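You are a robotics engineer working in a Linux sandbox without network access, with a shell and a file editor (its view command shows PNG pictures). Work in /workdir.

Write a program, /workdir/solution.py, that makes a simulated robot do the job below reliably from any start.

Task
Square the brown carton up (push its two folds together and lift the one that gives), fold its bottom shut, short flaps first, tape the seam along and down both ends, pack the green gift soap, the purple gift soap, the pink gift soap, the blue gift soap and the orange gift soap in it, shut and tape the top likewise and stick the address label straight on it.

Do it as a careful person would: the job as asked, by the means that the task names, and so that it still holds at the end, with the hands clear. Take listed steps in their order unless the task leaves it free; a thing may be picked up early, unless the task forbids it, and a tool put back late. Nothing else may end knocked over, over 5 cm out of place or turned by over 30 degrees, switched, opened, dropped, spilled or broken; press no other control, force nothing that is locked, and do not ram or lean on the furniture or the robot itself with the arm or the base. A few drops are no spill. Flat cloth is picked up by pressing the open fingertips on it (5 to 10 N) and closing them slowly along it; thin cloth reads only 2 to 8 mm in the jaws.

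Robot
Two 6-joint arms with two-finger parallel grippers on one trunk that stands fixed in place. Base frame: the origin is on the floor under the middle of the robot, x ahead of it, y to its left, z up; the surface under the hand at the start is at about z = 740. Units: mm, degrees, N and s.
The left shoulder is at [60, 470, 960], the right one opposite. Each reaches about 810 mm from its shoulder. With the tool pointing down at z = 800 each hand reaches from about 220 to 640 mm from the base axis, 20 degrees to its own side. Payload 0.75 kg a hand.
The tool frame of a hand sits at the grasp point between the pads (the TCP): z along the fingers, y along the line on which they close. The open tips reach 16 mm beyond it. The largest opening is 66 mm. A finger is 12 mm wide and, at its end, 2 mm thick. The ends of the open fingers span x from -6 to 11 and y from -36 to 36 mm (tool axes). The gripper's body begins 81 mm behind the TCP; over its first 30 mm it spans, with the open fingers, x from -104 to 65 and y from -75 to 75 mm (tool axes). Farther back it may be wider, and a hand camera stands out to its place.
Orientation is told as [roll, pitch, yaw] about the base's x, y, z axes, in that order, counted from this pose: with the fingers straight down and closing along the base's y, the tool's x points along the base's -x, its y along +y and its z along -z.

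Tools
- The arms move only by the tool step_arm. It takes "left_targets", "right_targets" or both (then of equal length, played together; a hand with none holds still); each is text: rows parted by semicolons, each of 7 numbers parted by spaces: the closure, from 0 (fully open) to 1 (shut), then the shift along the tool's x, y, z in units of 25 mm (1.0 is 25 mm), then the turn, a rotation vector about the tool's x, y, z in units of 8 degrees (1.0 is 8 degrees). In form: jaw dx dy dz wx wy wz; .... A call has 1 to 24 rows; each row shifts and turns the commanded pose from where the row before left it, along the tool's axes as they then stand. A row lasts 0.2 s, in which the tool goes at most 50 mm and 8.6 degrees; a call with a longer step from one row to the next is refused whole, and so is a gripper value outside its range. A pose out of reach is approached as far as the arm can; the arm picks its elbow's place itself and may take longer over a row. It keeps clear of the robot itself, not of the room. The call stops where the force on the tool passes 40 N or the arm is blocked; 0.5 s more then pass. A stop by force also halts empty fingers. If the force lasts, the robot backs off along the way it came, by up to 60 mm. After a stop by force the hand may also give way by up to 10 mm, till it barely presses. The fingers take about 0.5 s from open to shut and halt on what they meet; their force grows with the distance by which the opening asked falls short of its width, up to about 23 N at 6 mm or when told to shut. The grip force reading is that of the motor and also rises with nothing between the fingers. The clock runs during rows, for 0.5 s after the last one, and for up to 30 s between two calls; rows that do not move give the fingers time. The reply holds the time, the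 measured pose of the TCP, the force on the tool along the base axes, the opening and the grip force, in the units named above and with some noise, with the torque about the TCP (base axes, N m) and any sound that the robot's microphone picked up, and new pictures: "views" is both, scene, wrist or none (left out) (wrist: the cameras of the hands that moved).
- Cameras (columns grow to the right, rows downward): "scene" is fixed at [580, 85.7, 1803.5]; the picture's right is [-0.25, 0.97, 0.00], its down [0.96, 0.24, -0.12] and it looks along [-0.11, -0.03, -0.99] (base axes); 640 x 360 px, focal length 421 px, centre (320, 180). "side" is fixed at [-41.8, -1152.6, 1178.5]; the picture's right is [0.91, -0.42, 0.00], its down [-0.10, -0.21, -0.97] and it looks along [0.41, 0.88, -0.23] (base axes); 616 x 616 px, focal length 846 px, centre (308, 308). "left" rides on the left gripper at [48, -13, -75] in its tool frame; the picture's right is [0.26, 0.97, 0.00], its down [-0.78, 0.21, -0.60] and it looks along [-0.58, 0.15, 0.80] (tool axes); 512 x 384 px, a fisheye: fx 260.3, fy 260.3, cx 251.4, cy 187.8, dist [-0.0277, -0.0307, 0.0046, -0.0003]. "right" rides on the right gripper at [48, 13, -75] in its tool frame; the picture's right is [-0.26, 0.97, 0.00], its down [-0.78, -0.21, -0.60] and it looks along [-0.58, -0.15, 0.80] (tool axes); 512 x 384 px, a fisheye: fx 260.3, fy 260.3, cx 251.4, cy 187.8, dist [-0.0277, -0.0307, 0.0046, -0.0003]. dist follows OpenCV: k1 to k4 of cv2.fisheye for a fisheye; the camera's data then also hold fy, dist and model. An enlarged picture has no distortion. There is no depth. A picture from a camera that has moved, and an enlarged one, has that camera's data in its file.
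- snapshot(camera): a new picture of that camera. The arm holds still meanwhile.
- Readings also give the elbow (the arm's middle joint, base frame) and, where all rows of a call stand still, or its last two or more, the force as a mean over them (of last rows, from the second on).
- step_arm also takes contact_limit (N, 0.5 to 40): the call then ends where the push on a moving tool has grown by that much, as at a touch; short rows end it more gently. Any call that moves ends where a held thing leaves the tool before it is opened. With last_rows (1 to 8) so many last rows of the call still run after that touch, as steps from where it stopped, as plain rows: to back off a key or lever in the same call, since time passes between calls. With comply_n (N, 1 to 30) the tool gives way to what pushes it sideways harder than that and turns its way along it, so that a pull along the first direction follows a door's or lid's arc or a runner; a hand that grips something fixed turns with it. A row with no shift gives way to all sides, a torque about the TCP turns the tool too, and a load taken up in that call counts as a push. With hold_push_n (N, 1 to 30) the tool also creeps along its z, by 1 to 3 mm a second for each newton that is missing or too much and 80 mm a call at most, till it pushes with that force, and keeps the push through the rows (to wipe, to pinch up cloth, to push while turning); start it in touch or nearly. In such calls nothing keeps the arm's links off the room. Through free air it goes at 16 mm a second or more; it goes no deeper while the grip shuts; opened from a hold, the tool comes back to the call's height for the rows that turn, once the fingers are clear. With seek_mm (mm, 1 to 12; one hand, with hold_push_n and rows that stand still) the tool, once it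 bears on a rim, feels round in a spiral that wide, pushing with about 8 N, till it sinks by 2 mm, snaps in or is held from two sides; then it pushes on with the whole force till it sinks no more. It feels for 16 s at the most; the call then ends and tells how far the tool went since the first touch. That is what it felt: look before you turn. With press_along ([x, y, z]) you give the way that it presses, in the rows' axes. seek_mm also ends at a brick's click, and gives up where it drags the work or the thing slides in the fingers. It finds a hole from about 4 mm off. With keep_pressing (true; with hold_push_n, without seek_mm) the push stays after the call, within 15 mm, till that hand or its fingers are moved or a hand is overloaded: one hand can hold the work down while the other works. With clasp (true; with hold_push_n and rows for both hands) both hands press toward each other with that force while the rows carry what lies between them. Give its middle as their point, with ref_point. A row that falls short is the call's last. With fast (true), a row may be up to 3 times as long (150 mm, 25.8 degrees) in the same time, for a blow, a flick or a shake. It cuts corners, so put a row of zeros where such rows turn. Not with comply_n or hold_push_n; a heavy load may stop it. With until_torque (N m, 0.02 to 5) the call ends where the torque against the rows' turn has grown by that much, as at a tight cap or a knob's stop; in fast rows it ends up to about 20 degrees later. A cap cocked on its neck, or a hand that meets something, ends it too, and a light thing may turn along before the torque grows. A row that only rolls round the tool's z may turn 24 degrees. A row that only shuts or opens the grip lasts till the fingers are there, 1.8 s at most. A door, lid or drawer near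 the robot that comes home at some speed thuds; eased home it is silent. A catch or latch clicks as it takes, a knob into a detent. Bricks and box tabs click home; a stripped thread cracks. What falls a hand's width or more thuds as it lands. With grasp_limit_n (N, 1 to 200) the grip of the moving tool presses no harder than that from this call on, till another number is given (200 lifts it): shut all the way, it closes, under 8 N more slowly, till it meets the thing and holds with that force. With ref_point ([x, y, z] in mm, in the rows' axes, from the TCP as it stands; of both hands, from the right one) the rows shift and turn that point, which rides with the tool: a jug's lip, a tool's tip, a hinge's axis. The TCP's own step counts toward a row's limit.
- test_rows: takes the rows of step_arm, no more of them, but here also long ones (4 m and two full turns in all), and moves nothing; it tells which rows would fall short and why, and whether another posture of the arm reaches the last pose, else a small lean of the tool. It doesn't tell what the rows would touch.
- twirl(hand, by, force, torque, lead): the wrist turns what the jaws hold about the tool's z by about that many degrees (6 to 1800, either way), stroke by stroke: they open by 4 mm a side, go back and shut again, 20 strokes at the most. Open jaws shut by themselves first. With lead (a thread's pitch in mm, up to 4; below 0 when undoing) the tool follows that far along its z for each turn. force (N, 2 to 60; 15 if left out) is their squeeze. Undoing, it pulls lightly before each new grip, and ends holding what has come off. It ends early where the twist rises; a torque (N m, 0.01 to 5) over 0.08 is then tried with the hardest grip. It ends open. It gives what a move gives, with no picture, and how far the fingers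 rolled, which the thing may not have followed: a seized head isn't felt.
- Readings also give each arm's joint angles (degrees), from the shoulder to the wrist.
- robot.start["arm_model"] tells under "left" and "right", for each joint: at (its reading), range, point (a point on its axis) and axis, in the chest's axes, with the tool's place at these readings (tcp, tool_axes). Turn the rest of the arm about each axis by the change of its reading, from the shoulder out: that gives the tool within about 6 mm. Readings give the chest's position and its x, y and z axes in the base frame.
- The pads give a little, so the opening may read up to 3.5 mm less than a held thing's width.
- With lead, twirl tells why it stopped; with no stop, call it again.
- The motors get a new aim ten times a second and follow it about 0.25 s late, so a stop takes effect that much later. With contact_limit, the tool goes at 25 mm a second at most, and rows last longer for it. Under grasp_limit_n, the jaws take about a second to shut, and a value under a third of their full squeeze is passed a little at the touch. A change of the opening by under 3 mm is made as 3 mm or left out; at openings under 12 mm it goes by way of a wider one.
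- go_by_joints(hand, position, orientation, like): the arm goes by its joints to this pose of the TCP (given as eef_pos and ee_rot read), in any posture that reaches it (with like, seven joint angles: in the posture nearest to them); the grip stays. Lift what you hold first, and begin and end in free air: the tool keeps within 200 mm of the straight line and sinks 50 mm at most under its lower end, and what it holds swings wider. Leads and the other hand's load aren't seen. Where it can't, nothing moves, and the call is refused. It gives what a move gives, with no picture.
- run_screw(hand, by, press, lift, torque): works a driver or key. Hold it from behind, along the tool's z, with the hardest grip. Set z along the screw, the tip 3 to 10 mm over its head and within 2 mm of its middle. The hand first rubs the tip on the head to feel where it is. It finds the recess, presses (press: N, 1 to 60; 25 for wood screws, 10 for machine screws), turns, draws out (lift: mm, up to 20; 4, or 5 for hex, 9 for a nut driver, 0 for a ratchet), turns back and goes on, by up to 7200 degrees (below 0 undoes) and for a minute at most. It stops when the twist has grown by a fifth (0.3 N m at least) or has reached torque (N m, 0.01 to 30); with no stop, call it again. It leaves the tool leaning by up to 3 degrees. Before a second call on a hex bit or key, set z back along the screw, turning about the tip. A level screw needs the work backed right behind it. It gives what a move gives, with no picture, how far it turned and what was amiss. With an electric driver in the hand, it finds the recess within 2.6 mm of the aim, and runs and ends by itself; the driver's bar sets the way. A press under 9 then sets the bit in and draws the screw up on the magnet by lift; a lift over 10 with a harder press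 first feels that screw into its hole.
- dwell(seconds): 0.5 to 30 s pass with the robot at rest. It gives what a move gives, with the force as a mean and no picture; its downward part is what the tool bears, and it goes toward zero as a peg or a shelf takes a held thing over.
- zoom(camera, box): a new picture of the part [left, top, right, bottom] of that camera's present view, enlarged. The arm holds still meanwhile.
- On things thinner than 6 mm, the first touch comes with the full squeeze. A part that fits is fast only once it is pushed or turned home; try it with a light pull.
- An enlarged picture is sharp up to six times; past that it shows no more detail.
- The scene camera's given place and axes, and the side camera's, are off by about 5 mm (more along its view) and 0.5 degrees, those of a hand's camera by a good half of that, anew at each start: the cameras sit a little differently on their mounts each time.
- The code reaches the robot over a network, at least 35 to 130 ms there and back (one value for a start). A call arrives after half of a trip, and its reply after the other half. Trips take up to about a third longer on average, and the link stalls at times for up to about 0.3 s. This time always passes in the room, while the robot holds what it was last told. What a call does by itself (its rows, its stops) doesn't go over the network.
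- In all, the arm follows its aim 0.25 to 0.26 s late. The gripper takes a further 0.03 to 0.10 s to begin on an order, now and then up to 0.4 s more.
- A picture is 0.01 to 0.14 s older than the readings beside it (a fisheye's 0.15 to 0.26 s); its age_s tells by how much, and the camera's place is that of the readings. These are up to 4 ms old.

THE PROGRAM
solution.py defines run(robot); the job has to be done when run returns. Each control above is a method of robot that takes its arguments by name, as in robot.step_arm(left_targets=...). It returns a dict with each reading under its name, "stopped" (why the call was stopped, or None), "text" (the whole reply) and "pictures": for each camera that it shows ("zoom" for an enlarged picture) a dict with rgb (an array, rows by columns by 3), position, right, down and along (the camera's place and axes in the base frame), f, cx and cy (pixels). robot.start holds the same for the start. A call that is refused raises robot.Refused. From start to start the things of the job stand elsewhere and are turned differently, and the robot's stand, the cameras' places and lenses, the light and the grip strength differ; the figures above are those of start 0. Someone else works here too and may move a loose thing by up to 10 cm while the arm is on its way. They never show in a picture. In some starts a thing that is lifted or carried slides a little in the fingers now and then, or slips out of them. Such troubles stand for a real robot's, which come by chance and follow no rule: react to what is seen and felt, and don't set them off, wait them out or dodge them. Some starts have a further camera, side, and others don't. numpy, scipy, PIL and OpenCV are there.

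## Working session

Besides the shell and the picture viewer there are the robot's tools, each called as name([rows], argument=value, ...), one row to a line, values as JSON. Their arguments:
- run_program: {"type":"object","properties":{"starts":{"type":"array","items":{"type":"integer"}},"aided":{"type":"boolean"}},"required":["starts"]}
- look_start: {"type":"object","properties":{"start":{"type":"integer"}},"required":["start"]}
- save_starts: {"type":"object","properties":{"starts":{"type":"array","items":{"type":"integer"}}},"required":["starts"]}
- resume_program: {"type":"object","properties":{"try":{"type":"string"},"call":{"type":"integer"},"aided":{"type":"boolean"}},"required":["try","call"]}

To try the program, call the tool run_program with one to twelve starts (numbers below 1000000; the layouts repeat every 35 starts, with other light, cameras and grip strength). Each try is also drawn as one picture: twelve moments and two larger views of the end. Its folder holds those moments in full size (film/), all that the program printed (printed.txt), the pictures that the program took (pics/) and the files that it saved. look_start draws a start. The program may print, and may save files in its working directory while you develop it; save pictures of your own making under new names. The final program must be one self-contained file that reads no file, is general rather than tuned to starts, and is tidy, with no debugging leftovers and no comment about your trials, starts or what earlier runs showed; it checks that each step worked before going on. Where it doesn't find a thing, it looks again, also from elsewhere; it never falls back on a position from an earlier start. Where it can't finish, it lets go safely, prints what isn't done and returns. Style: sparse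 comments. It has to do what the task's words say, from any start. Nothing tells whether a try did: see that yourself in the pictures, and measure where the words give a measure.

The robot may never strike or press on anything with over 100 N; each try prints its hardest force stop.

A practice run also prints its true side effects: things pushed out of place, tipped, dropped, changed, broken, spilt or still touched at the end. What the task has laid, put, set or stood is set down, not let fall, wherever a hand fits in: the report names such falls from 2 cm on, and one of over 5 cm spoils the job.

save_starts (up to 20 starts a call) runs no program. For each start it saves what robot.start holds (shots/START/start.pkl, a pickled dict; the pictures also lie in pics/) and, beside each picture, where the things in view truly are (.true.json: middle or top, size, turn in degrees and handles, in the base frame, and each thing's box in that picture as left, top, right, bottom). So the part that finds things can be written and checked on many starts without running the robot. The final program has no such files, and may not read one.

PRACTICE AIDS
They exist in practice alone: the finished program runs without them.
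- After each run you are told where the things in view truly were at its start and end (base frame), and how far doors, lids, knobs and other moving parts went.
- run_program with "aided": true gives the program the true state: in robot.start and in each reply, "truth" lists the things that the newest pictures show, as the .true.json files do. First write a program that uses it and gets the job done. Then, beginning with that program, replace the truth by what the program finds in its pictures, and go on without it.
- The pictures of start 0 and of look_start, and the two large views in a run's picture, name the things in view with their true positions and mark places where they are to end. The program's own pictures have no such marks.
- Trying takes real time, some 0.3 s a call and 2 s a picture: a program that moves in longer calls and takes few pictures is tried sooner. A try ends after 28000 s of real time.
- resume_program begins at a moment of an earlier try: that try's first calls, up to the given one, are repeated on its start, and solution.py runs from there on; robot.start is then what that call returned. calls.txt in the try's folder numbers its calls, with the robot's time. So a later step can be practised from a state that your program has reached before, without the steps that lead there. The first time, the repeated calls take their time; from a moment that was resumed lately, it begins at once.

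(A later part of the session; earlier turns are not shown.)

```bash
cd /workdir && cat f/c_pic.py f/d_fit.py f/e_see.py
```

```text
# ---------------------------------------------------------------------------------------- pictures

class Picture:
    def __init__(self, data, error=np.zeros(6)):
        self.rgb = np.asarray(data["rgb"])
        self.place = vec(*data["position"]) + error[:3]
        self.axes = np.array([data[name] for name in ("right", "down", "along")], float) @ turn(error[3:]).T
        self.focal, self.centre = data["f"], vec(data["cx"], data["cy"])

    def pixel(self, points):
        local = (points - self.place) @ self.axes.T
        return self.centre + self.focal * local[..., :2] / np.maximum(local[..., 2:], 1)

    def scale(self, point):
        """Pixels to the millimetre."""
        return self.focal / ((point - self.place) @ self.axes[2])

    def point(self, pixels, z):
        rays = (pixels - self.centre) / self.focal @ self.axes[:2] + self.axes[2]
        return self.place + rays * (z - self.place[2]) / rays[..., 2:]

    def colours(self, points):
        return cv2.remap(self.rgb, np.float32(self.pixel(points)), None, cv2.INTER_LINEAR,
                         borderMode=cv2.BORDER_REPLICATE).astype(np.float32)


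def grid(centre, angle, half_length, half_width, step):
    """Level points round `centre`: rows follow each other along `angle`, columns to the left of it."""
    along, across = (np.arange(-half, half + step / 2, step)[:, None] for half in (half_length, half_width))
    return centre + (along * heading(angle))[:, None] + across * heading(angle + 90)


def polygon(corners, shape):
    mask = np.zeros(shape, np.uint8)
    cv2.fillConvexPoly(mask, cv2.convexHull(np.round(corners * 16).astype(np.int32)), 255, cv2.LINE_AA, 4)
    return mask.astype(np.float32) / 255


class Eye:
    """The scene camera. It is tied to the arms by the fingertips that it has seen."""

    SPREAD = np.r_[[6] * 3, [.5] * 3, [1.3, .4, .4, 3, 1.7, 3] * 2]
    SHOWN = ((67, 51, 69, -72, 81, 73), (76, 47, 87, -99, 52, 85), (61, 42, 98, 26, -32, 27),
             (41, 58, 64, -102, -71, 18), (29, 35, 101, -81, -53, 47))

    def __init__(self, rig):
        self.rig, self.error = rig, np.zeros(6)
        self.whole = rig.robot.start["pictures"]["scene"]
        self.sights = []

    def overview(self):
        return Picture(self.rig.call("snapshot", camera="scene")["pictures"]["scene"], self.error)

    def zoom(self, point, span):
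        whole = Picture(self.whole, self.error)
        size = vec(*whole.rgb.shape[1::-1])
        half = size / 2 * min(span * whole.scale(point) / size[1], 1)
        middle = np.clip(whole.pixel(point), half, size - half)
        box = [int(value) for value in (*middle - half, *middle + half)]
        return self.rig.call("zoom", camera="scene", box=box)["pictures"]["zoom"]

    def close_up(self, point, span):
        return Picture(self.zoom(point, span), self.error)

    def glance(self, arm):
        """A picture of what lies before a hand's fingers."""
        data = self.rig.call("zoom", camera=arm.name, box=[56, 0, 456, 300])["pictures"]["zoom"]
        (tcp, rot, _), (read_tcp, read_rot, _) = arm.forward(arm.q), arm.forward(arm.q - arm.zero)
        place, twist = vec(*data["position"]), rot @ read_rot.T
        return Picture(data, np.r_[tcp + twist @ (place - read_tcp) - place, turn_between(np.eye(3), twist)])

    def from_hand(self, point):
        arm = min(self.rig.arms, key=lambda arm: norm(point - arm.shoulder) + 1000 * arm.busy)
        rot = aim(bearing(point - arm.shoulder), 86)
        arm.empty()
        arm.travel(To(point + rot @ vec(130, 0, -160), rot, 0))
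        arm.grip(0, rows=1)
        picture = self.glance(arm)
        self.rig.tuck(arm)
        return picture

    def find(self, name, finder, point, span):
        """What `finder` makes of a picture of a place; failing that, of a wider one, then of one from a hand."""
        for view in (lambda: self.close_up(point, span), lambda: self.close_up(point, 1.5 * span),
                     lambda: self.from_hand(point)):
            found = finder(view())
            if found:
                return found
        raise Trouble(f"{name} was not found")

    def survey(self):
        def tied(arm):
            return sum(sight[0] is arm for sight in self.sights) >= 3

        for arm in self.rig.arms:
            for q in () if tied(arm) else self.SHOWN:
                self.show(arm, q)
            self.rig.tuck(arm)
            if not tied(arm):
                raise Trouble(f"the scene camera did not see the {arm.name} fingers")

    def show(self, arm, q):
        arm.row = arm.row._replace(jaw=0)
        arm.glide(arm.route(vec(*q)))
        arm.grip(0, rows=1)
        data = self.zoom(arm.at, 190)
        pixels = find_fingertips(Picture(data, self.error), *arm.forward(arm.q)[:2])
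        if pixels is not None:
            self.sights.append((arm, arm.q, data, pixels))
            self.refit()

    def refit(self):
        def misfit(errors):
            self.error, self.rig.left.zero, self.rig.right.zero = np.split(errors * self.SPREAD, 3)
            misses = []
            for arm, q, data, pixels in self.sights:
                tcp, rot, _ = arm.forward(q)
                picture = Picture(data, self.error)
                first, second = (picture.pixel(tcp + OPEN_TIPS @ rot.T) - pixels) / picture.scale(tcp)
                misses += [*(first + second) / 2, *(first - second)]
            return np.r_[errors, 2.5 * np.arcsinh(np.array(misses) / 2.5)]

        misfit(least_squares(misfit, np.zeros(18)).x)


OPEN_TIPS = np.array([(2.7, -34, 13.3), (2.7, 34, 13.3)])


def find_fingertips(picture, tcp, rot):
    """The pixels of the open fingers' two tips, dark against wood or card."""
    scale = picture.scale(tcp)
    half, span, play = (int(mm * scale) for mm in (30, 45, 4))
    warmth = picture.rgb @ np.float32([1, 0, -.8])
    places, matches = picture.pixel(tcp + OPEN_TIPS @ rot.T), []
    for side, tip, place in zip((-1, 1), OPEN_TIPS, places):
        def finger(length, grow):
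            sections = ((grow, 5, -1, 1), (-length, 5 + .35 * length, .07 * length - 1, .48 * length + 1))
            corners = [(a * (x + grow), side * y, z) for z, x, inside, outside in sections
                       for a in (-1, 1) for y in (inside - grow, outside + grow)]
            return polygon(picture.pixel(tcp + (tip + corners) @ rot.T) - place + half, (2 * half + 1,) * 2)

        inner, outer = finger(16, 0), finger(16, 3) * (1 - finger(40, 0))
        patch = cv2.getRectSubPix(warmth, (2 * (half + span) + 1,) * 2, tuple(place))
        low, high = np.percentile(patch, [3, 80])
        behind = np.clip((patch - low) / (high - low) * 4 - 1.5, 0, 1).astype(np.float32)
        matches.append(cv2.matchTemplate(behind, outer / outer.sum() - inner / inner.sum(), cv2.TM_CCORR))
    both = sum(cv2.dilate(match, np.ones((2 * play + 1,) * 2)) for match in matches)
    near = polygon(cv2.minMaxLoc(both)[3] + (play + 1) * vec((-1, -1), (-1, 1), (1, -1), (1, 1)), both.shape)
    peaks = [cv2.minMaxLoc(match * near) for match in matches]
    if min(peak[1] for peak in peaks) > .55:
        return places + np.array([peak[3] for peak in peaks]) - span


# --------------------------------------------------------------------------- shapes seen in pictures

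class Edges:
    """How strongly, and which way, edges run in a picture; shapes made of quadrangles are fitted to it."""

    def __init__(self, picture, near):
        self.picture, self.scale = picture, picture.scale(near)
        tones = np.log(cv2.GaussianBlur(picture.rgb.astype(np.float32), (0, 0), max(.7 * self.scale, .7)) + 12)
        tones += 1.5 * (tones - tones.mean(axis=2, keepdims=True))
        down, right = np.gradient(tones, axis=(0, 1))
        strength = (right ** 2 + down ** 2).sum(axis=2)
        field = np.dstack([(down ** 2 - right ** 2).sum(axis=2), -2 * (right * down).sum(axis=2)])
        self.field = field / (strength + 8 * np.median(strength))[..., None]

    def visible(self, quads):
        """Sample places on the edges that nothing hides: the corners between which they lie, and where."""
        corners = quads.reshape(-1, 3)
        ends = np.roll(np.arange(len(corners)).reshape(-1, 4), -1, axis=1).ravel()
        counts = (norm(corners[ends] - corners, axis=1) / 8).astype(int) + 1
        first = np.repeat(np.arange(len(corners)), counts)
        part = np.concatenate([(np.arange(count) + .5) / count for count in counts])[:, None]
        points = corners[first] + (corners[ends[first]] - corners[first]) * part
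        rays = self.picture.place - points
        rays /= norm(rays, axis=1, keepdims=True)
        seen = ~np.tril(norm(points[:, None] - points, axis=2) < 3.5, -1).any(axis=1)
        for origin, one, _, other in quads:
            sides = np.broadcast_to(np.column_stack([one - origin, other - origin]), (len(points), 3, 2))
            hit = np.linalg.solve(np.dstack([sides, 1e-6 - rays]), (points - origin)[..., None])[..., 0]
            seen &= (np.abs(hit[:, :2] - .5).max(axis=1) > .495) | (hit[:, 2] < 2.5)
        return first[seen], ends[first][seen], part[seen]

    def scores(self, quads, samples, field):
        first, second, part = samples
        pixels = self.picture.pixel(quads.reshape(len(quads), -1, 3)).astype(np.float32)
        x, y = (pixels[:, second] - pixels[:, first]).transpose(2, 0, 1)
        found = cv2.remap(field, pixels[:, first] + np.dstack([x, y]) * part.astype(np.float32), None, cv2.INTER_LINEAR)
        return ((x * x - y * y) * found[..., 0] + 2 * x * y * found[..., 1]) / (x * x + y * y + 4)

    def fit(self, shape, guess, span, lever):
        """The state within `span` of `guess` in which `shape` fits best, and how well (up to 1).

        `lever` tells how many millimetres the edges move for each unit of the state.
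        """
        random = np.random.default_rng(0)
        count = int(np.clip(np.prod(np.maximum(span * lever / 2.5, 1)[:4]), 300, 40000))
        states, best = guess + span * random.uniform(-1, 1, (count, len(guess))), guess
        for blur in (5, 4, 3, 3, 2, 2, 1.5, 1.5, 1, 1, 1, 1):
            samples = self.visible(shape(best[None])[0])
            field = cv2.GaussianBlur(self.field, (0, 0), blur * self.scale)
            scores = np.concatenate([self.scores(shape(some), samples, field).mean(axis=1)
                                     for some in np.array_split(states, len(states) // 300)])
            order = np.argsort(-scores * (1 - .1 * (((states - guess) / (span + 1e-6)) ** 2).mean(axis=1)))
            elite, best = states[order[:10 + int(10 * blur)]], states[order[:4]].mean(axis=0)
            best = best if blur < 2 else elite[0]
            steps = random.normal(size=(500, len(guess))) * random.uniform(0, blur, (500, 1)) / lever
            states = np.vstack([elite, np.clip(np.resize(elite, steps.shape) + steps, guess - span, guess + span)])
        return best, scores[order[0]]


def placed(points, states):
    """Points of a shape in the base frame, for states that begin with x, y and a turn."""
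    x, y, angle = states[:, :3, None, None].transpose(1, 0, 2, 3)
    along, across, z = np.moveaxis(points, -1, 0)
    return np.stack([x + along * cos(angle) - across * sin(angle), y + along * sin(angle) + across * cos(angle),
                     z + 0 * x], axis=-1)


def prism(outline, bottom, top):
    return [[(*a, bottom), (*b, bottom), (*b, top), (*a, top)] for a, b in zip(outline, np.roll(outline, -1, axis=0))]


def block(length, width, bottom, top):
    """The shape of a block's top and sides; with no height, of a sheet."""
    ring = np.array([(-1, -1), (1, -1), (1, 1), (-1, 1)]) * vec(length, width) / 2
    quads = [[(*corner, top) for corner in ring]] + (prism(ring, bottom, top) if top > bottom else [])
    return lambda states: placed(np.array(quads), states)


def drooping_label(z):
    """The shape of the label when one end is held at this height."""
    corners = np.array([[(-57, -38, z), (53, -38, z - 26), (53, 38, z - 30), (-57, 38, z - 3)]])
    return lambda states: placed(corners, states)


LYING, ON_FLAPS, ON_END, STANDING = "lying", "on its flaps", "on its end", "standing"
LONG, SHORT, DEEP, FLAP, TAPE = 111.5, 76.5, 48, 75, 48


class Carton:
    """Where the carton is and how it is folded. On the table, `u` runs along it and `n` across it.

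    Its state is x, y, the bearing of n, the angle between its walls, and how far the upper flaps at
    +u, -u, +n and -n are folded in. A lying carton is placed by the middle of its lowest wall.
    """

    LEVER = vec(1, 1, 2, 1.8, 1, 1, 1, 1)

    def __init__(self, stance, place, angle, corner=90, flaps=(0, 0, 0, 0)):
        self.stance, self.angle, self.corner, self.flaps = stance, angle, corner, vec(*flaps)
        self.state = vec(place[0], place[1], angle, corner, *flaps)
        self.taped = all(self.flaps == 90)
        self.n, self.u = heading(angle), heading(angle + 90)
        self.height = {LYING: 0, ON_FLAPS: 2 * DEEP + FLAP - 2, ON_END: 2 * LONG, STANDING: 2 * DEEP - 1}[stance]
        self.top = level(place, TABLE + self.height)
        self.corners = self.panels(self.state[None]).reshape(-1, 3)
        self.middle = self.corners.reshape(4, 12, 3)[:, :4].mean(axis=(0, 1))

    def at(self, along, across, up):
        return self.top + self.u * along + self.n * across + UP * up

    def moved(self, place, angle):
        return Carton(self.stance, place, angle, self.corner, self.flaps)

    def is_near(self, other):
        return norm(self.top - other.top) < 22 and abs(self.angle - other.angle) < 10

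    def folded(self, *flaps):
        return Carton(self.stance, self.top, self.angle, self.corner, flaps)

    def panels(self, states):
        count, quads = len(states), []
        lower = np.full(count, 0 if self.stance in (LYING, ON_FLAPS) else 90)
        for upper, (out, depth, half, hinge) in zip(states[:, 4:].T, (
                (vec(1, 0, 0), LONG, SHORT, DEEP - 5), (vec(-1, 0, 0), LONG, SHORT, DEEP - 5),
                (vec(0, 1, 0), SHORT, LONG, DEEP - 1), (vec(0, -1, 0), SHORT, LONG, DEEP - 1))):
            side, foot = np.cross(UP, out), np.tile(out * (depth - 1), (count, 1))
            quads.append([foot + side * a * (half - 1) + UP * b * hinge for a, b in ((-1, -1), (1, -1), (1, 1), (-1, 1))])
            for way, angle in ((UP, upper[:, None]), (-UP, lower[:, None])):
                bare = FLAP - TAPE / 2 * (self.taped and half == LONG and way is UP)
                root, flap = foot + way * hinge, bare * (way * cos(angle) - out * sin(angle))
                quads.append([root + side * a * (half - 4) + b * flap for a, b in ((-1, 0), (1, 0), (1, 1), (-1, 1))])
        u, n, h = np.array(quads).transpose(3, 2, 0, 1)
        corner = states[:, 3, None, None]
        if self.stance == LYING:
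            n = n + SHORT - 1
            points = h, u - n * cos(corner), TABLE + 3 + n * sin(corner) + np.minimum(n, 4) * cos(corner)
        elif self.stance == ON_END:
            points = n, -h, TABLE + LONG + u
        else:
            points = n * sin(corner), u - n * cos(corner), self.top[2] - DEEP + 1 + h
        return placed(np.stack(points, axis=-1), states)

    def tumbled(self, place, rot, gap):
        """A function that takes a pose along as the carton is turned by `rot` and held `gap` above `place`."""
        middle = level(place, TABLE + gap - ((self.corners - self.middle) @ rot.T)[:, 2].min())
        return lambda pose: pose._replace(at=middle + rot @ (pose.at - self.middle), rot=rot @ pose.rot)

    def roof(self, points, clearance=35):
        """How high a hand must stay over these places."""
        local, corners = ((p - self.top) @ np.array([self.u, self.n]).T for p in (points, self.corners))
        outside = np.maximum(corners.min(axis=0) - local, local - corners.max(axis=0)).max(axis=1)
        return np.where(outside < clearance, self.corners[:, 2].max() + .63 * clearance, 0)

    def fitted(self, edges, shift, swing, corner=0, flaps=0):
        span = np.r_[shift, shift, swing, corner, np.ones(4) * flaps * (not self.taped)]
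        state, score = edges.fit(self.panels, self.state, span, self.LEVER)
        return Carton(self.stance, state, state[2], state[3], state[4:].round()), score


# ------------------------------------------------------------------------------ things on the table

LABEL_TOP, HANDLE_HEIGHT, HUB_TOP, SOAP_TOP = 824, 778, 807, 779
HUB = (122, 29)                                             # from the middle of the gun's handle
WRAPPERS = {"green": 85, "purple": 295, "pink": 345, "blue": 220, "orange": 22}


def mean_over(image, step, angle, along, across):
    """At each cell of a grid, the image's mean over a turned rectangle that is given from that cell."""
    half = int(norm([np.abs(along).max(), np.abs(across).max()]) / step) + 1
    corners = np.array([rot_z(angle) @ vec(a, b, 0) for a in along for b in across])[:, 1::-1]
    kernel = polygon(corners / step + half, (2 * half + 1,) * 2)
    return cv2.filter2D(image, -1, kernel / kernel.sum())


def lighter_than_around(image, step, angle, parts, length, width):
    around = [mean_over(image, step, angle, along, across) for s in (-1, 1) for along, across in (
        (s * vec(length / 2 + 3, length / 2 + 10), vec(-.4, .4) * width),
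        (vec(-.45, .45) * length, s * vec(width / 2 + 3, width / 2 + 10)))]
    inside = [mean_over(image, step, angle, vec(*part), vec(-.4, .4) * width) for part in parts]
    return np.min(inside, axis=0) - np.mean(around, axis=0) - np.std(around, axis=0)


SOAP = block(77, 49, SOAP_TOP - 28, SOAP_TOP - 1)
HANDLE = block(129, 21, HANDLE_HEIGHT - 15, HANDLE_HEIGHT + 15)


def refined(picture, thing, shape, shift=8, swing=10, least=.25):
    guess = vec(*thing.middle[:2], thing.angle)
    state, score = Edges(picture, thing.middle).fit(shape, guess, vec(shift, shift, swing), vec(1, 1, .7))
    return Thing(level(state, thing.middle[2]), state[2]) if score > least else None


def find_label(picture, near, span, angle=0):
    """The white label, within `span` of a place and with its length within 20 degrees of `angle`."""
    points, angles = grid(near, 0, span + 80, span + 80, 3), angle + np.arange(-20, 21, 5)
    white = np.log(picture.colours(points)[..., 2] + 30)
    contrast = np.array([lighter_than_around(white, 3, a, ((-50, 0), (0, 50)), 114, 76) for a in angles])
    contrast[:, norm(points - near, axis=2) > span] = 0
    which, *cell = np.unravel_index(contrast.argmax(), contrast.shape)
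    if contrast.max() > .15:
        return refined(picture, Thing(points[tuple(cell)], angles[which]), block(114, 76, near[2], near[2]))


def find_gun(picture, near):
    """The lying tape gun: the middle of its red handle, and the way from there along it to the roller."""
    points = grid(level(near, HANDLE_HEIGHT), 0, 280, 200, 2)
    red, green, blue = picture.colours(points).transpose(2, 0, 1)
    mask = ((green < .6 * red) & (green - blue < .22 * (red - blue)) & (red > 35)).astype(np.uint8)
    mask = cv2.morphologyEx(cv2.morphologyEx(mask, cv2.MORPH_CLOSE, np.ones((2, 2))), cv2.MORPH_OPEN, np.ones((3, 3)))
    handles, hubs = [], []
    for contour in cv2.findContours(mask, cv2.RETR_EXTERNAL, cv2.CHAIN_APPROX_SIMPLE)[0]:
        (column, row), sides, _ = cv2.minAreaRect(contour)
        middle, (width, length) = points[0, 0] + 2 * vec(row, column, 0), 2 * np.sort(sides)
        if 105 < length < 165 and 14 < width < 52:
            handles.append(middle)
        elif 58 < width and length < 88:
            hubs.append(picture.point(picture.pixel(middle), HUB_TOP))
    for handle, hub in product(handles, hubs):
        if 108 < norm((hub - handle)[:2]) < 145:
            gun = Thing(handle, bearing(hub - handle) - bearing(HUB))
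            return refined(picture, gun, HANDLE, 6, 2)


def find_soaps(picture, near, span):
    """Soaps, by their two bare ends, which are lighter than what lies round them."""
    points, angles = grid(level(near, SOAP_TOP), 0, span, span, 3), np.arange(0, 180, 7.5)
    light = np.log(picture.colours(points)[..., 1] + 20)
    contrast = np.array([lighter_than_around(light, 3, a, ((-36, -26), (26, 36)), 78, 50) for a in angles])
    soaps = []
    while contrast.max() > .15:
        which, *cell = np.unravel_index(contrast.argmax(), contrast.shape)
        soap = Thing(points[tuple(cell)], angles[which])
        contrast[:, norm(points - soap.middle, axis=2) < 50] = 0
        soaps.append(refined(picture, soap, SOAP, least=.42))
    return [soap for soap in soaps if soap]


def likeness(picture, soap):
    """How much of each wrapper's hue the soap's band shows; glare makes all of them small."""
    rgb = picture.colours(grid(soap.middle, soap.angle, 19, 20, 2))
    hue, saturation, _ = cv2.cvtColor(rgb, cv2.COLOR_RGB2HSV).reshape(-1, 3).T
    return np.array([np.mean(saturation * np.exp(-(wrap(hue - other) / 30) ** 2)) for other in WRAPPERS.values()])


def taped_part(picture, carton):
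    """How much of the seam is covered by the tape, which is more orange or shinier than the card beside it."""
    tones = np.log(picture.colours(grid(carton.top, carton.angle + 90, 100, 60, 2)) + 10)
    contrasts = [np.median(half[:, 21:30], axis=1) - np.median(half[:, :13], axis=1) for half in (tones, tones[:, ::-1])]
    return np.mean(norm(contrasts, axis=2).max(axis=0) > .11)


def find_bounds(picture, carton):
    """How far ahead the table begins, and the foot of the card that stands behind the carton."""
    middle = level(vec(470, carton.at(-75, 0, 0)[1]), TABLE)
    points = grid(middle, 0, 300, 420, 2)
    red, _, blue = cv2.blur(picture.colours(points), (7, 3)).transpose(2, 0, 1)
    x, on_carton = points[:, 0, 0], norm(points - carton.top, axis=2) < 80
    warm = red - blue > .72 * np.median((red - blue)[on_carton])
    grey = 1 - blue / (red + 1) < .72 * np.median((1 - blue / (red + 1))[on_carton])
    grey &= (x > carton.top[0] + 60)[:, None]
    grey[-1] = True
    foot, beside = x[grey.argmax(axis=0)][130:-130], points[0, 130:-130, 1] - middle[1]
    lines = np.array(list(product(x, np.arange(-15, 16))))
    near = np.maximum(4 - np.abs(lines[:, :1] - tan(lines[:, 1:]) * beside - foot), 0)
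    ahead, angle = lines[(near * (foot < x[-1])).sum(axis=1).argmax()]
    return np.median(x[warm.argmax(axis=0)]), Thing(vec(ahead, middle[1], TABLE), angle)
```

```bash
cd /workdir && cat f/f_gun.py; cat f/i_run.py
```

```text
# ------------------------------------------------------------------------------------ the tape gun

GUN_IN_HAND = frame(vec(cos(41.5), 0, -sin(41.5)), vec(0, -1, 0))
GUN_GRIP, ROLLER = vec(42, 0, -10), vec(231, -34, 0)        # from the middle of the handle
GUN_FACES = np.array(prism([(-60, -10.5), (69, -10.5), (69, 10.5), (-60, 10.5)], -15, 15)
                     + prism([(128 + 53 * cos(angle), 27 + 53 * sin(angle)) for angle in range(0, 360, 30)], -24, 24)
                     + [[(72, -14, -29), (240, -34, -29), (163, 43, -29), (72, 43, -29)]])
GUN_CARRY = vec(10, 0, 90, 0, 60, -60)
FIRST_END, SEAM, LAST_END = -1, 0, 1
TOUCHING, CLEAR = 12, 28


class Gun:
    """The tape gun in a hand, whose working point is the roller.

    Its long lever makes it nod in the jaws and pries them open; the camera and their gap tell how far.
    The roller has to lie flat, so the gun is brought into reach mostly by turning it in the plane that it
    rolls on. It is kept off the upright, where the hand is too stiff.
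    """

    # For each face: the place that is hardest to reach; tilt, lean and swing at ease and when stretched; pushes.
    FACES = {FIRST_END: (-10, (-51, 0, -1), (-47, 16, -4), (5, 7, 8)),
             SEAM: (-91, (-22, 1, -1), (-16, 6, -10), (5, 7, 8)),
             LAST_END: (-16, (61, 0, 2), (54, 14, 5), (6.5, 8, 9))}

    def __init__(self, arm, eye, box):
        self.arm, self.eye, self.box, self.sounds = arm, eye, box, arm.rig.sounds
        self.snug, self.angles, self.aside = arm.gap, {}, {FIRST_END: 0, SEAM: 3, LAST_END: 3}
        self.believe(np.zeros(5))
        for face in self.FACES:
            self.choose_angles(face)

    def believe(self, state):
        """The state is the turn about the tool's y and z, how far the handle has slid out, and a level shift."""
        self.state, self.axes = state, rot_z(state[1]) @ rot_y(state[0]) @ GUN_IN_HAND
        self.arm.tip = self.axes @ (ROLLER - GUN_GRIP - UP * state[2]) + state[3:] @ self.arm.rot[:2]

    def pried(self):
        return 8.3 * np.sqrt(max(self.arm.gap - self.snug - .15, 0))

    def see(self, face):
        """Find the gun in the hand; tell whether it was seen well enough."""
        def shape(states):
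            axes = rot @ Rotation.from_euler("yz", states[:, :2], True).as_matrix() @ GUN_IN_HAND
            grip = tcp - axes[..., 2] * states[:, 2:3] + states[:, 3:] @ np.eye(2, 3)
            return np.einsum("sij,qkj->sqki", axes, GUN_FACES - GUN_GRIP) + grip[:, None, None]

        tcp, rot, _ = self.arm.forward(self.arm.q)
        nod, pry, slide = self.state[:3]
        pry, doubt = (pry, 2) if face else (self.pried() / 3, self.pried() / 3 + 2)
        edges = Edges(self.eye.close_up(tcp + rot @ self.arm.tip / 4, 360), tcp)
        fits = [edges.fit(shape, vec(nod, pry, slide + more, 0, 0), vec(15, doubt, .7 * more, 4, 4), vec(2, 2, 1, 1, 1))
                for more in (0, 16)]
        state, score = fits[int(fits[1][1] > 1.3 * fits[0][1])]
        if not 15 < self.arm.gap < 30:
            raise Trouble("the gun slipped")
        if score > .22:
            self.believe(state)
        return score > .22

    def pose(self, at, tilt, lean, swing):
        u = self.box.u
        down, back = -UP * cos(tilt) - u * sin(tilt), -u * cos(tilt) + UP * sin(tilt)
        rot = rot_z(swing) @ turn(u, -lean) @ np.column_stack([down, back, np.cross(down, back)])
        return To(at, rot @ self.axes.T, 1, ZERO)

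    def on(self, face, along, off=None, push=0):
        """The roller's axle `off` from a face, or as far from it as it is now."""
        box, aside = self.box, self.aside[face]
        at, out = (box.at(face * (LONG + 2), aside, along), face * box.u) if face else (box.at(along, aside, 0), UP)
        if off is None:
            off = (self.arm.at - at) @ out
            if abs(off - TOUCHING) > 22:
                raise Trouble("the roller has missed the carton")
        return self.pose(at + out * off, *self.angles[face]).pushing(-push * out)

    def choose_angles(self, face):
        along, easy, stretched, _ = self.FACES[face]
        for angles in np.linspace(easy, stretched, 17):
            self.angles[face] = angles + vec(0, 0, abs(face) * np.clip(self.box.corner - 90, -2, 2))
            if norm(self.arm.wrist(self.on(face, along, TOUCHING))) < REACH:
                break

    def roll(self, *way):
        for waypoint in way:
            self.arm.move(waypoint, speed=25, spin=15)
            if norm(self.arm.lag) > 28:
                raise Trouble("the roller is caught")

    def gauge(self, face):
        if face or self.arm.row.push.any():
            self.believe(np.r_[self.state[0], face * self.pried() if face else self.pried() ** 2 / 14, self.state[2:]])

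    def lift(self, face, along):
        self.arm.move(self.on(face, along, CLEAR)._replace(rot=None))
        self.gauge(face)
        self.arm.go(self.on(face, along, CLEAR))

    def land(self, face, along, most):
        """Once down, the roller does not slide sideways, so it is lifted to be set right."""
        arm = self.arm
        for _ in range(3):
            self.see(face)
            if arm.row.push.any():
                miss = (arm.at - self.box.top) @ self.box.n
                if abs(miss) < 7:
                    return
                self.aside[face] = np.clip(self.aside[face] - miss / 2, -9, 9)
                self.lift(face, along)
                self.see(face)
            self.choose_angles(face)
            self.lift(face, along)
            self.roll(self.on(face, along, TOUCHING))
            push = 0
            for _ in range(5):
                push = max(push, min(push + most / 3, max(most - 3, 3.5) if face and self.pried() > 7 else most))
                arm.move(self.on(face, along, push=push), To(), speed=25, spin=15)
                self.gauge(face)

    def stroke(self, face, first, last, rips):
        """Roll along a face, harder each time, until the tape has been heard to unroll that often in one piece."""
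        for count, push in enumerate(self.FACES[face][-1]):
            if count:
                self.lift(face, last)
                self.arm.move(self.on(face, first, CLEAR), speed=60)
            start = len(self.sounds)
            self.land(face, first, push)
            for along in ((first + last) / 2, last):
                self.roll(self.on(face, along, push=norm(self.arm.row.push)))
                self.gauge(face)
            pieces = " ".join(self.sounds[start:]).split("snap")
            if pieces[0 if face == LAST_END else -1].count("rip") >= rips:
                return True
        return False

    @property
    def cuts(self):
        return self.sounds.count("snap")

    def carry(self, *way):
        """To the first of these poses, with the gun hanging free and the wrist bent down."""
        choices = self.arm.postures(way)
        if not choices:
            raise Trouble(f"the gun cannot reach {way[0].at.round()} and on")
        self.arm.glide([GUN_CARRY, choices[0][1]])

    def bring(self):
        self.carry(self.on(SEAM, -160, 60), self.on(FIRST_END, -40, CLEAR), self.on(LAST_END, -55, CLEAR))
        self.arm.move(self.pose(self.box.at(-150, 0, 0), *self.angles[FIRST_END] + vec(12, 0, 0)),
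                      self.on(FIRST_END, -46, CLEAR))
        if not self.see(FIRST_END) or self.state[2] > 10:
            raise Trouble("the gun does not sit well in the jaws")

    def over_first_edge(self):
        self.arm.move(self.on(FIRST_END, 0, CLEAR - 6), self.on(FIRST_END, CLEAR + 6, CLEAR - 8),
                      self.on(SEAM, -91, CLEAR + 4), speed=60)

    def over_last_edge(self):
        self.arm.move(self.on(SEAM, 103, CLEAR + 4))
        self.see(SEAM)
        self.choose_angles(LAST_END)
        self.arm.move(self.pose(self.box.at(118, 0, CLEAR), 25, 4, 0), self.on(LAST_END, 12, CLEAR),
                      self.on(LAST_END, -16, CLEAR), speed=60)

    def cut(self):
        """Tip the blade into the tape, and take the gun off the wall."""
        arm, pressing, cuts = self.arm, self.arm.goal, self.cuts
        for tilt in (44, 39, 34):
            if self.cuts == cuts:
                self.roll(self.pose(pressing.at, tilt, *self.angles[LAST_END][1:]).pushing(pressing.push))
        arm.glide([arm.row.wanted + vec(3.5, 0, 0, 0, 0, 0)], speed=35)

    def leave(self):
        """Up by shoulder and elbow together; else a stretched arm's friction passes for a collision."""
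        arm, above = self.arm, self.box.at(0, 0, 90)
        arm.glide([arm.row.wanted - max(above[2] - arm.at[2], 0) * vec(0, .09, .015, 0, 0, 0)], speed=70)
        arm.move(self.pose(above, 0, 5, 0), speed=70, spin=25)




def run(robot):
    job = Job(robot)
    steps = job.steps()
    for index, (_, step) in enumerate(steps):
        try:
            job.attempt(step)
        except Trouble as trouble:
            with suppress(Trouble):
                job.rig.tuck()
            print(f"Stopped, as {trouble}. Not done:", "; ".join(name for name, _ in steps[index:]))
            return
    print("The carton is packed, taped and labelled.")
```

```bash
cd /workdir && cat f/g_job.py
```

```text
# ----------------------------------------------------------------------------------------- the job

TRIES = 4


class Job:
    def __init__(self, robot):
        self.rig = Rig(robot)
        self.eye = Eye(self.rig)
        self.left, self.right = self.rig.arms
        self.carton = self.ledge = self.pinch = None
        self.inside_without = {}

    def steps(self):
        return [("find the things", self.survey), ("square the carton", self.square),
                ("stand it bottom up", self.stand_up), ("fold the bottom's short flaps", self.fold_short_flaps),
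                ("fold the bottom's long flaps", self.fold_long_flaps), ("tape the bottom", self.tape),
                ("turn the carton over", self.turn_over), ("move it to the soaps", lambda: self.drag(self.packing_place, 90)),
                ("break its flaps in", self.break_in),
                *((f"pack the {colour} soap", lambda colour=colour: self.pack(colour)) for colour in WRAPPERS),
                ("spread its flaps", self.spread),
                ("move it back", lambda: self.drag(self.taping_place, self.taping_angle)), ("fold the top", self.fold_top),
                ("tape the top", self.tape), ("stick the label on", self.stick_label)]

    def attempt(self, step):
        """After trouble: let go, see how the carton has been left, and try again."""
        for failures in range(TRIES):
            try:
                if failures and self.carton:
                    self.look(*self.possible_states(), corner=12, flaps=28)
                return step()
            except Trouble:
                for arm in self.rig.arms:
                    arm.let_go()
                if failures == TRIES - 1:
                    raise

    def possible_states(self):
        box = self.carton
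        if box.stance == LYING:
            return [box, *(Carton(LYING, box.top, box.angle, corner) for corner in (2, 25, 50, 75, 95)),
                    Carton(ON_FLAPS, self.taping_place, self.taping_angle)]
        rolled = [Carton(stance, self.turning_place, 90) for stance in (ON_END, STANDING) if stance != box.stance]
        return [box, *rolled, *(box.folded(short, short, left, right) for short, left, right in (
            (0, 0, 0), (50, 0, -25), (90, 0, 0), (85, 50, -25), (85, 52, 52), (90, 90, 90)))]

    def look(self, *expected, corner=0, flaps=0):
        """Find the carton in one of the expected states, from which its corner and flaps may differ that far."""
        def fits(edges):
            for guess in expected:
                moved = guess.fitted(edges, 130, 35)[0]
                for start, shift, part in ((guess, 20, 1), (guess, 8, .25), (moved, 8, 1)):
                    carton, score = start.fitted(edges, shift, shift / 2, part * corner, part * np.array(flaps))
                    yield score * np.interp(norm(carton.top - guess.top), (15, 45), (1, .82)), carton

        def finder(picture):
            score, carton = max(fits(Edges(picture, expected[0].middle)), key=lambda fit: fit[0])
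            return carton if score > .23 else None

        expected = expected or [self.carton]
        self.rig.carton = expected[0]
        self.rig.tuck()
        self.carton = self.rig.carton = self.eye.find("the carton", finder, expected[0].middle, 480)
        return self.carton

    def survey(self):
        for arm in self.rig.arms:
            drawn_in = arm.q + vec(0, -12, 12, 0, 0, 0)
            arm.jump(drawn_in, drawn_in)
        self.rig.tuck()
        self.eye.survey()
        self.label = self.find_label(vec(390, -420, LABEL_TOP), 200)
        self.soaps = self.find_soaps()
        self.right_bound = self.label.at(80, 198)[1]
        self.left_bound = self.soap_corners()[:, 1].min()
        self.look(Carton(LYING, (420, (self.right_bound + self.left_bound) / 2 + 60), 0, 2))
        self.edge, self.rig.card = find_bounds(self.eye.overview(), self.carton)
        self.gun_home = self.find_gun()
        ahead, beside_gun = max(self.edge + 102, 385), self.right_bound + 215
        before_card = np.clip(self.rig.card.middle[0] - 220, max(self.edge + 102, 366), ahead)
        self.taping_place = vec(before_card, max(self.right_bound + 137, .7 * self.right_bound + 83, -105), TABLE)
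        self.taping_angle = bearing(self.taping_place - self.right.shoulder)
        self.turning_place = vec(ahead, max(beside_gun, min(35, self.left_bound - 205)), TABLE)
        self.packing_place = vec(ahead, min(max(beside_gun, 35), self.left_bound - 98), TABLE)

    def soap_corners(self):
        return np.array([soap.at(a, b) for soap in self.soaps.values() for a in (-39, 39) for b in (-25, 25)])

    def find_label(self, near, span, angle=0):
        return self.eye.find("the label", lambda picture: find_label(picture, near, span, angle), near, 2 * span + 170)

    def find_gun(self):
        near = self.label.at(50, 120, -40)
        return self.eye.find("the tape gun", lambda picture: find_gun(picture, near), near, 380)

    def find_soaps(self):
        """All the soaps, by the colours of their wrappers."""
        def finder(picture):
            soaps = find_soaps(picture, near, 310)
            return len(soaps) == len(WRAPPERS) and (soaps, picture)

        near = vec(490, 350, SOAP_TOP)
        soaps, picture = self.eye.find("one of the soaps", finder, near, 620)
        likenesses = np.array([likeness(picture, soap) for soap in soaps])
        if likenesses.max(axis=1).min() < .1:
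            picture = self.eye.from_hand(np.mean([soap.middle for soap in soaps], axis=0))
            likenesses += [likeness(picture, soap) for soap in soaps]
        _, order = linear_sum_assignment(-likenesses.T)
        return {colour: soaps[index] for colour, index in zip(WRAPPERS, order)}

    # ------------------------------------------------------------------------------------ squaring

    def square(self):
        if self.carton.corner > 72:
            return
        for _ in range(3):
            flat, goal = self.carton, self.squaring_place()
            if flat.corner > 20 or max(norm(flat.at(u, 0, 0) - goal.at(u, 0, 0)) for u in (-260, 110)) < 7:
                break
            self.slide(flat, goal)
            self.look(goal)
        self.pin()
        flat = self.look()
        self.lift_fold(flat)
        self.unpin(flat)
        if self.look(Carton(LYING, flat.top, flat.angle, 88), flat, corner=20).corner < 72:
            raise Trouble("the carton is not square")

    def squaring_place(self):
        """As clear as may be of the card, the robot's deck, the tape board and the soaps."""
        def crowding(flat):
            along, across = ((soaps - flat.top) @ axis for axis in (flat.u, flat.n))
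            beyond = card.ahead(flat.corners).max()
            gaps = (-.3 * (beyond + 3), -2 * (beyond - 9),
                    flat.at(-22, -121, 0)[0] - max(330, self.edge + 16),
                    flat.at(-271, -91, 0)[1] - self.right_bound - 24,
                    along[np.abs(across) < 150].min(initial=160) / 2 - 80)
            return -np.minimum(gaps, 0).sum()

        card, soaps = self.rig.card, self.soap_corners()
        return min((Carton(LYING, (x, self.right_bound + y), angle, 2) for angle in (0, card.angle / 2, card.angle)
                    for x in np.arange(max(470, self.edge + 140), 415, -2) for y in (300, 295, 305, 310)), key=crowding)

    def slide(self, flat, goal):
        """Move the flat carton with a fingertip of each hand pressed on it."""
        def pose(arm, part):
            along = 85 if arm is self.left else -225
            at = flat.at(along, across, 12) * (1 - part) + goal.at(along, across, 12) * part
            return To(at, aim(bearing(at - arm.shoulder), 77), 1)

        across, parts = np.clip(390 - flat.top[0], -35, 35), np.linspace(0, 1, 6)
        for arm in self.rig.arms:
            arm.approach(pose(arm, 0).by(UP * 12), pose(arm, 1), back=UP * 100)
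        self.rig.move({arm: [pose(arm, 0).pushing(-6 * UP)] for arm in self.rig.arms}, speed=20)
        self.rig.move({arm: [pose(arm, part) for part in parts[1:]] for arm in self.rig.arms}, speed=40)
        for _ in range(2):
            self.rig.move({arm: [To(arm.goal.at + level(pose(arm, 1).at - arm.at, 0)), To()] for arm in self.rig.arms})
        self.rig.move({arm: [To(arm.at + UP * 8, push=ZERO), To(arm.at + UP * 110)] for arm in self.rig.arms}, speed=70)

    def pin(self):
        """Hold the lowest wall down by the narrow ledge of its flap that the flap above leaves bare.

        The hand leans back as far as the robot's deck allows, or the rising flaps would meet it.
        """
        flat, arm, ledge = self.carton, self.left, self.ledge
        force = 2 * flat.n - 13 * UP

        def pose(across, z, rot):
            return To(level(flat.at(-22, across, 0), z), rot, 1)

        rots = [aim(flat.angle + azimuth, dip, 90) for dip in range(41, 55) for azimuth in (6, 12, 18)]
        rots = [rot for rot in rots if norm(arm.wrist(pose(-117, TABLE, rot))) < REACH] or rots
        arm.travel(*(pose(across, TABLE + up, aim(flat.angle + 8, 46, 90)) for across, up in ((-115, 150), (-125, 0))))
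        behind, pinning = (arm.first_allowed(pose(across, TABLE + 3, rot).pushing(push) for rot in rots).rot
                           for across, push in ((-126, ZERO), (-117, force)))
        if ledge is None:
            arm.go(pose(-100, TABLE + 23, pinning))
            ledge = arm.feel(22) - 8
            arm.shift(UP * 12, speed=40)
        arm.go(pose(-126, ledge + 18, behind), speed=60)
        arm.go(pose(-125, ledge + 3, behind), speed=20)
        arm.move(pose(-116, ledge + 3, pinning), pose(-113, ledge - 1.5, pinning), speed=15, spin=10)
        arm.press(force)
        if not -2.4 < arm.at[2] - ledge < 3:
            raise Trouble("the finger missed the ledge")
        arm.busy, self.ledge = True, ledge

    def lift_fold(self, flat):
        """Hook a finger under the far fold and take it over, well past upright, as it springs back."""
        arm, other = self.right, self.left
        arm.tip = vec(0, -33, 16)
        off_tape_roll = np.interp((self.gun_home.at(*HUB) - flat.at(-351, -91, 0))[0], (50, 95), (62, 88))

        def pose(along, up, dip=60):
            azimuth = flat.angle + np.interp(up, (25, 90), (off_tape_roll, 88))
            return To(flat.at(along, -91, up), frame(aim(azimuth, dip)[:, 2], UP), 0)

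        def over(angle):
            radius, dip = np.interp(angle, (85, 120), (146, 130)), np.interp(angle, (90, 135), (60, 46))
            return pose(-110 - radius * cos(angle), 2 + radius * sin(angle), dip)

        arm.approach(pose(-271, 18), over(90), over(140), back=UP * 120)
        for along in (-271, -279, -264):
            arm.go(pose(along, 18), speed=30)
            height = arm.feel(26) - TABLE + 1.5
            if height < 9:
                break
            arm.move(pose(along, 22), speed=30)
        else:
            raise Trouble("there is no bare table beside the carton")
        arm.go(pose(along, height + 4), pose(along, height), speed=15)
        arm.move(pose(-255, height), To(push=3 * flat.u), speed=15)
        pinning, pinned, angles = other.force[2], other.at[2], np.linspace(12, 138, 10)
        for angle in angles:
            arm.move(over(angle - 7), over(angle), speed=40)
            if other.force[2] < pinning - 10 or abs(other.at[2] - pinned) > 2.6:
                arm.move(*(over(back).pushing(ZERO) for back in angles[angles <= angle][::-1]))
                raise Trouble("the carton is caught or has slipped from under the finger")
        self.rig.wait(12)
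        arm.move(*(over(angle).pushing(ZERO) for angle in np.arange(128, 75, -10)), speed=70)
        arm.shift(UP * 70 - flat.u * 20)
        arm.empty()

    def unpin(self, flat):
        """The flap's edge may have wedged itself between the fingertips."""
        arm = self.left
        arm.shift(UP * 7, speed=40)
        arm.grip(.78)
        arm.shift(UP * 10 - flat.n * 5, UP * 35 - flat.n * 5, UP * 70 - flat.n * 25)
        arm.busy = False

    def stand_up(self):
        """Take the lying carton by its upper flap and stand it at the taping place, bottom up."""
        tube, arm = self.carton, self.left
        if tube.stance != LYING:
            return
        goal = Carton(ON_FLAPS, self.taping_place, self.taping_angle)
        arm.tip = ZERO
        grip = To(level(tube.middle, TABLE + 152) + tube.u * 55 - tube.n * 98, aim(tube.angle - 22, 0, 90), 0)
        carried = [tube.tumbled(tube.middle + (goal.top - tube.middle) * t ** 2,
                                rot_z((goal.angle - tube.angle) * t ** 2) @ turn(tube.u, 90 * t), 24)(grip).shut()
                   for t in np.linspace(0, 1, 13)]
        back = -grip.rot[:, 2]
        arm.approach(grip.by(back * 50 + UP * 26), grip, *carried, back=UP * 60)
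        arm.go(grip.by(back * 28 + UP * 22), grip.by(back * 12 + UP * 4), grip, speed=50)
        arm.grip(1, rows=5)
        if not 1 < arm.gap < 8:
            raise Trouble("the flap is not in the jaws")
        arm.load = .09
        arm.go(*carried)
        arm.move(carried[-1].by(-UP * 24), speed=20)
        arm.empty()
        arm.grip(.4)
        arm.shift(UP * 75)
        self.look(goal, corner=12, flaps=6)

    # ------------------------------------------------------------------------- folding the bottom

    def fold_short_flaps(self):
        """Both at once, so that the light carton stays put, and far past level, as they spring back."""
        self.put_back()
        box = self.carton
        across = max(20, (norm((box.top - self.right.shoulder)[:2]) - 500) / 3)

        def pose(arm, angle, off=3):
            inward, length = arm.side * box.u, np.interp(angle, (40, 100, 150), (52, 44, 40))
            at = box.at(-arm.side * 111, across, -6) + flap_point(inward, angle, length, off)
            if arm is self.right:
                slant = tan(15) * box.n + tan(np.interp(angle, (0, 80, 150), (3, 8, 0))) * inward
            else:
                slant = tan(10) * box.n + tan(np.interp(angle, (0, 90, 150), (25, 20, 2))) * inward
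            return To(at, frame(slant - UP, box.u), 1)

        angles = np.linspace(0, 150, 11)
        for arm in self.rig.arms:
            arm.approach(pose(arm, 0, 30), pose(arm, 60), pose(arm, 150), back=UP * 55 - box.u * arm.side * 20)
        self.rig.follow({arm: [pose(arm, angle) for angle in angles] for arm in self.rig.arms})
        self.rig.wait(6)
        self.rig.move({arm: [pose(arm, angle).pushing(ZERO) for angle in (140, 120, 100, 80, 60)]
                       + [pose(arm, 60).by(UP * 80 - box.u * arm.side * 15)] for arm in self.rig.arms})
        if self.look(box.folded(90, 90, 0, 0), corner=6, flaps=(40, 40, 8, 8)).flaps[:2].min() < 50:
            raise Trouble("a short flap stands up")

    def on_long_flap(self, arm, angle, along=20, off=3):
        box, length = self.carton, np.interp(angle, (30, 85), (58, 48))
        at = box.at(along, -arm.side * SHORT, -2) + flap_point(arm.side * box.n, angle, length, off)
        return To(at, aim(box.angle + (30 if arm is self.right else 225), 38), 1)

    def fold_long_flaps(self):
        self.put_back()
        box, pose = self.carton, self.on_long_flap
        for arm in self.rig.arms:
            arm.approach(pose(arm, 0, off=25), pose(arm, 85), back=UP * 70 - arm.side * (box.n + box.u) * 20)
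        self.rig.follow({arm: [pose(arm, angle) for angle in np.linspace(-5, 85, 9)[1:]] for arm in self.rig.arms})
        self.leave_long_flaps()

    def leave_long_flaps(self):
        """After a while, so that they take a set."""
        box, pose = self.carton, self.on_long_flap
        self.rig.wait(5)
        self.rig.move({arm: [pose(arm, angle).pushing(ZERO) for angle in (80, 60, 40)]
                       + [pose(arm, 40).by(UP * 55 - arm.side * (box.n + box.u) * 25)] for arm in self.rig.arms})
        outcomes = [box.folded(85, 85, *long) for long in ((52, 52), (52, -12), (-12, 52))]
        if self.look(*outcomes, flaps=(0, 0, 25, 25)).flaps[2:].min() < 35:
            raise Trouble("a long flap stands up")

    def brace(self):
        """Where the left hand holds the shut carton, beside the seam."""
        return To(self.carton.at(10, 58, 0), aim(self.carton.angle + 215, 48), 1)

    # -------------------------------------------------------------------------------------- taping

    def tape(self):
        """What one strip has left bare gets another strip over it."""
        ends = set()
        for _ in range(3):
            self.put_back()
            lying = self.find_gun()
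            self.hold_shut()
            gun = self.take_gun(lying)
            try:
                self.run_tape(gun, ends)
            finally:
                self.put_gun(gun)
            box = self.look(self.carton.folded(90, 90, 90, 90))
            if len(ends) == 2 and taped_part(self.eye.close_up(box.top, 300), box) > .93:
                return
        raise Trouble("the tape does not cover the seam and its ends")

    def hold_shut(self):
        box, arm = self.carton, self.left

        def pose(up):
            return To(box.at(92, 0, up), aim(box.angle - 90, 48), 0)

        arm.approach(pose(70), pose(0), back=UP * 20)
        self.rig.follow({arm: [pose(up) for up in (45, 30, 15, 5)]}, tries=2)
        arm.hold_down(pose(0), 18)
        arm.busy = True
        if arm.at[2] > box.top[2] + 14:
            raise Trouble("the flaps do not go down")

    def take_gun(self, gun):
        """A light grip lets the gun's head sink until its handle bears on the hand; then the grip tightens."""
        arm = self.right
        arm.tip = ZERO
        off_feeder = np.clip(115 - (gun.at(44, 0) - self.label.at(44, 0))[1], 4, 16)
        grip = To(gun.at(42, 0, -6), turn(heading(gun.angle), -off_feeder) @ aim(gun.angle, 72, 180), .4)
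        arm.approach(grip.by(UP * 70), grip, back=UP * 70)
        seen = refined(self.eye.glance(arm), gun, HANDLE, 12, 3)
        if not seen:
            raise Trouble("the gun's handle is not under the hand")
        grip, gun = gun.carrying(grip, seen), seen
        arm.go(grip.by(UP * 43), speed=50)
        arm.lower(grip)
        self.rig.trim(arm)
        arm.grip(1, rows=8, grasp_limit_n=12)
        if not 15 < arm.gap < 34:
            raise Trouble("the gun's handle is not in the jaws")
        arm.load = .4
        arm.move(*(To(gun.at(226 - 184 * cos(angle), 0, 184 * sin(angle) - 6)) for angle in (12, 24, 36)), speed=60)
        arm.shift(UP * 15, speed=60)
        arm.grip(1, rows=5, grasp_limit_n=200)
        arm.shift(UP * 80)
        if not 15 < arm.gap < 27:
            raise Trouble("the gun slipped")
        arm.busy = True
        return Gun(arm, self.eye, self.carton)

    def run_tape(self, gun, ends):
        """Up one end, along the seam and down the other end; `ends` gathers those that have taken the tape."""
        box, other, brace = self.carton, self.left, self.brace()
        gun.bring()
        laid, cuts = gun.stroke(FIRST_END, -46, -2, 0 if FIRST_END in ends else 2), gun.cuts
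        gun.over_first_edge()
        if not gun.stroke(SEAM, -91, 30, 3):
            raise Trouble("the tape does not stick to the flaps")
        if laid and gun.cuts == cuts:
            ends.add(FIRST_END)
        other.move(To(push=ZERO), To(box.at(105, 20, 45)), To(jaw=1))
        other.glide([other.posture(brace.by(box.u * 40 + box.n * 12 + UP * 45), brace)])
        other.go(brace.by(UP * 20))
        other.hold_down(brace, 19)
        cuts, laid = gun.cuts, gun.stroke(SEAM, 30, 103, 2)
        gun.over_last_edge()
        whole = laid and gun.cuts == cuts
        if gun.stroke(LAST_END, -16, -60, 0 if LAST_END in ends else 2) and whole:
            ends.add(LAST_END)
        gun.cut()

    def put_gun(self, gun):
        arm, other, home = self.right, self.left, self.gun_home

        def pose(angle):
            return To(home.at(220 - 182 * cos(angle), 9, 184 * sin(angle) - 7), aim(home.angle, 72, 180))

        if arm.gap < 15:
            raise Trouble("the gun slipped")
        other.shift(UP * 40, UP * 60)
        other.busy = False
        self.rig.tuck(other)
        for _ in range(TRIES):
            with suppress(Trouble):
                gun.leave()
                break
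        arm.tip = ZERO
        gun.carry(pose(0).by(UP * 220), pose(0))
        arm.go(pose(31).by(UP * 25))
        arm.move(pose(31), pose(27), speed=30)
        arm.grip(1, grasp_limit_n=9)
        arm.load = .2
        arm.move(*map(pose, (21, 14, 7, 0)), speed=30)
        arm.load = 0
        arm.grip(.45, rows=4, grasp_limit_n=200)
        arm.shift(UP * 30 - arm.rot[:, 2] * 60, UP * 80)
        arm.empty()
        arm.busy = False
```

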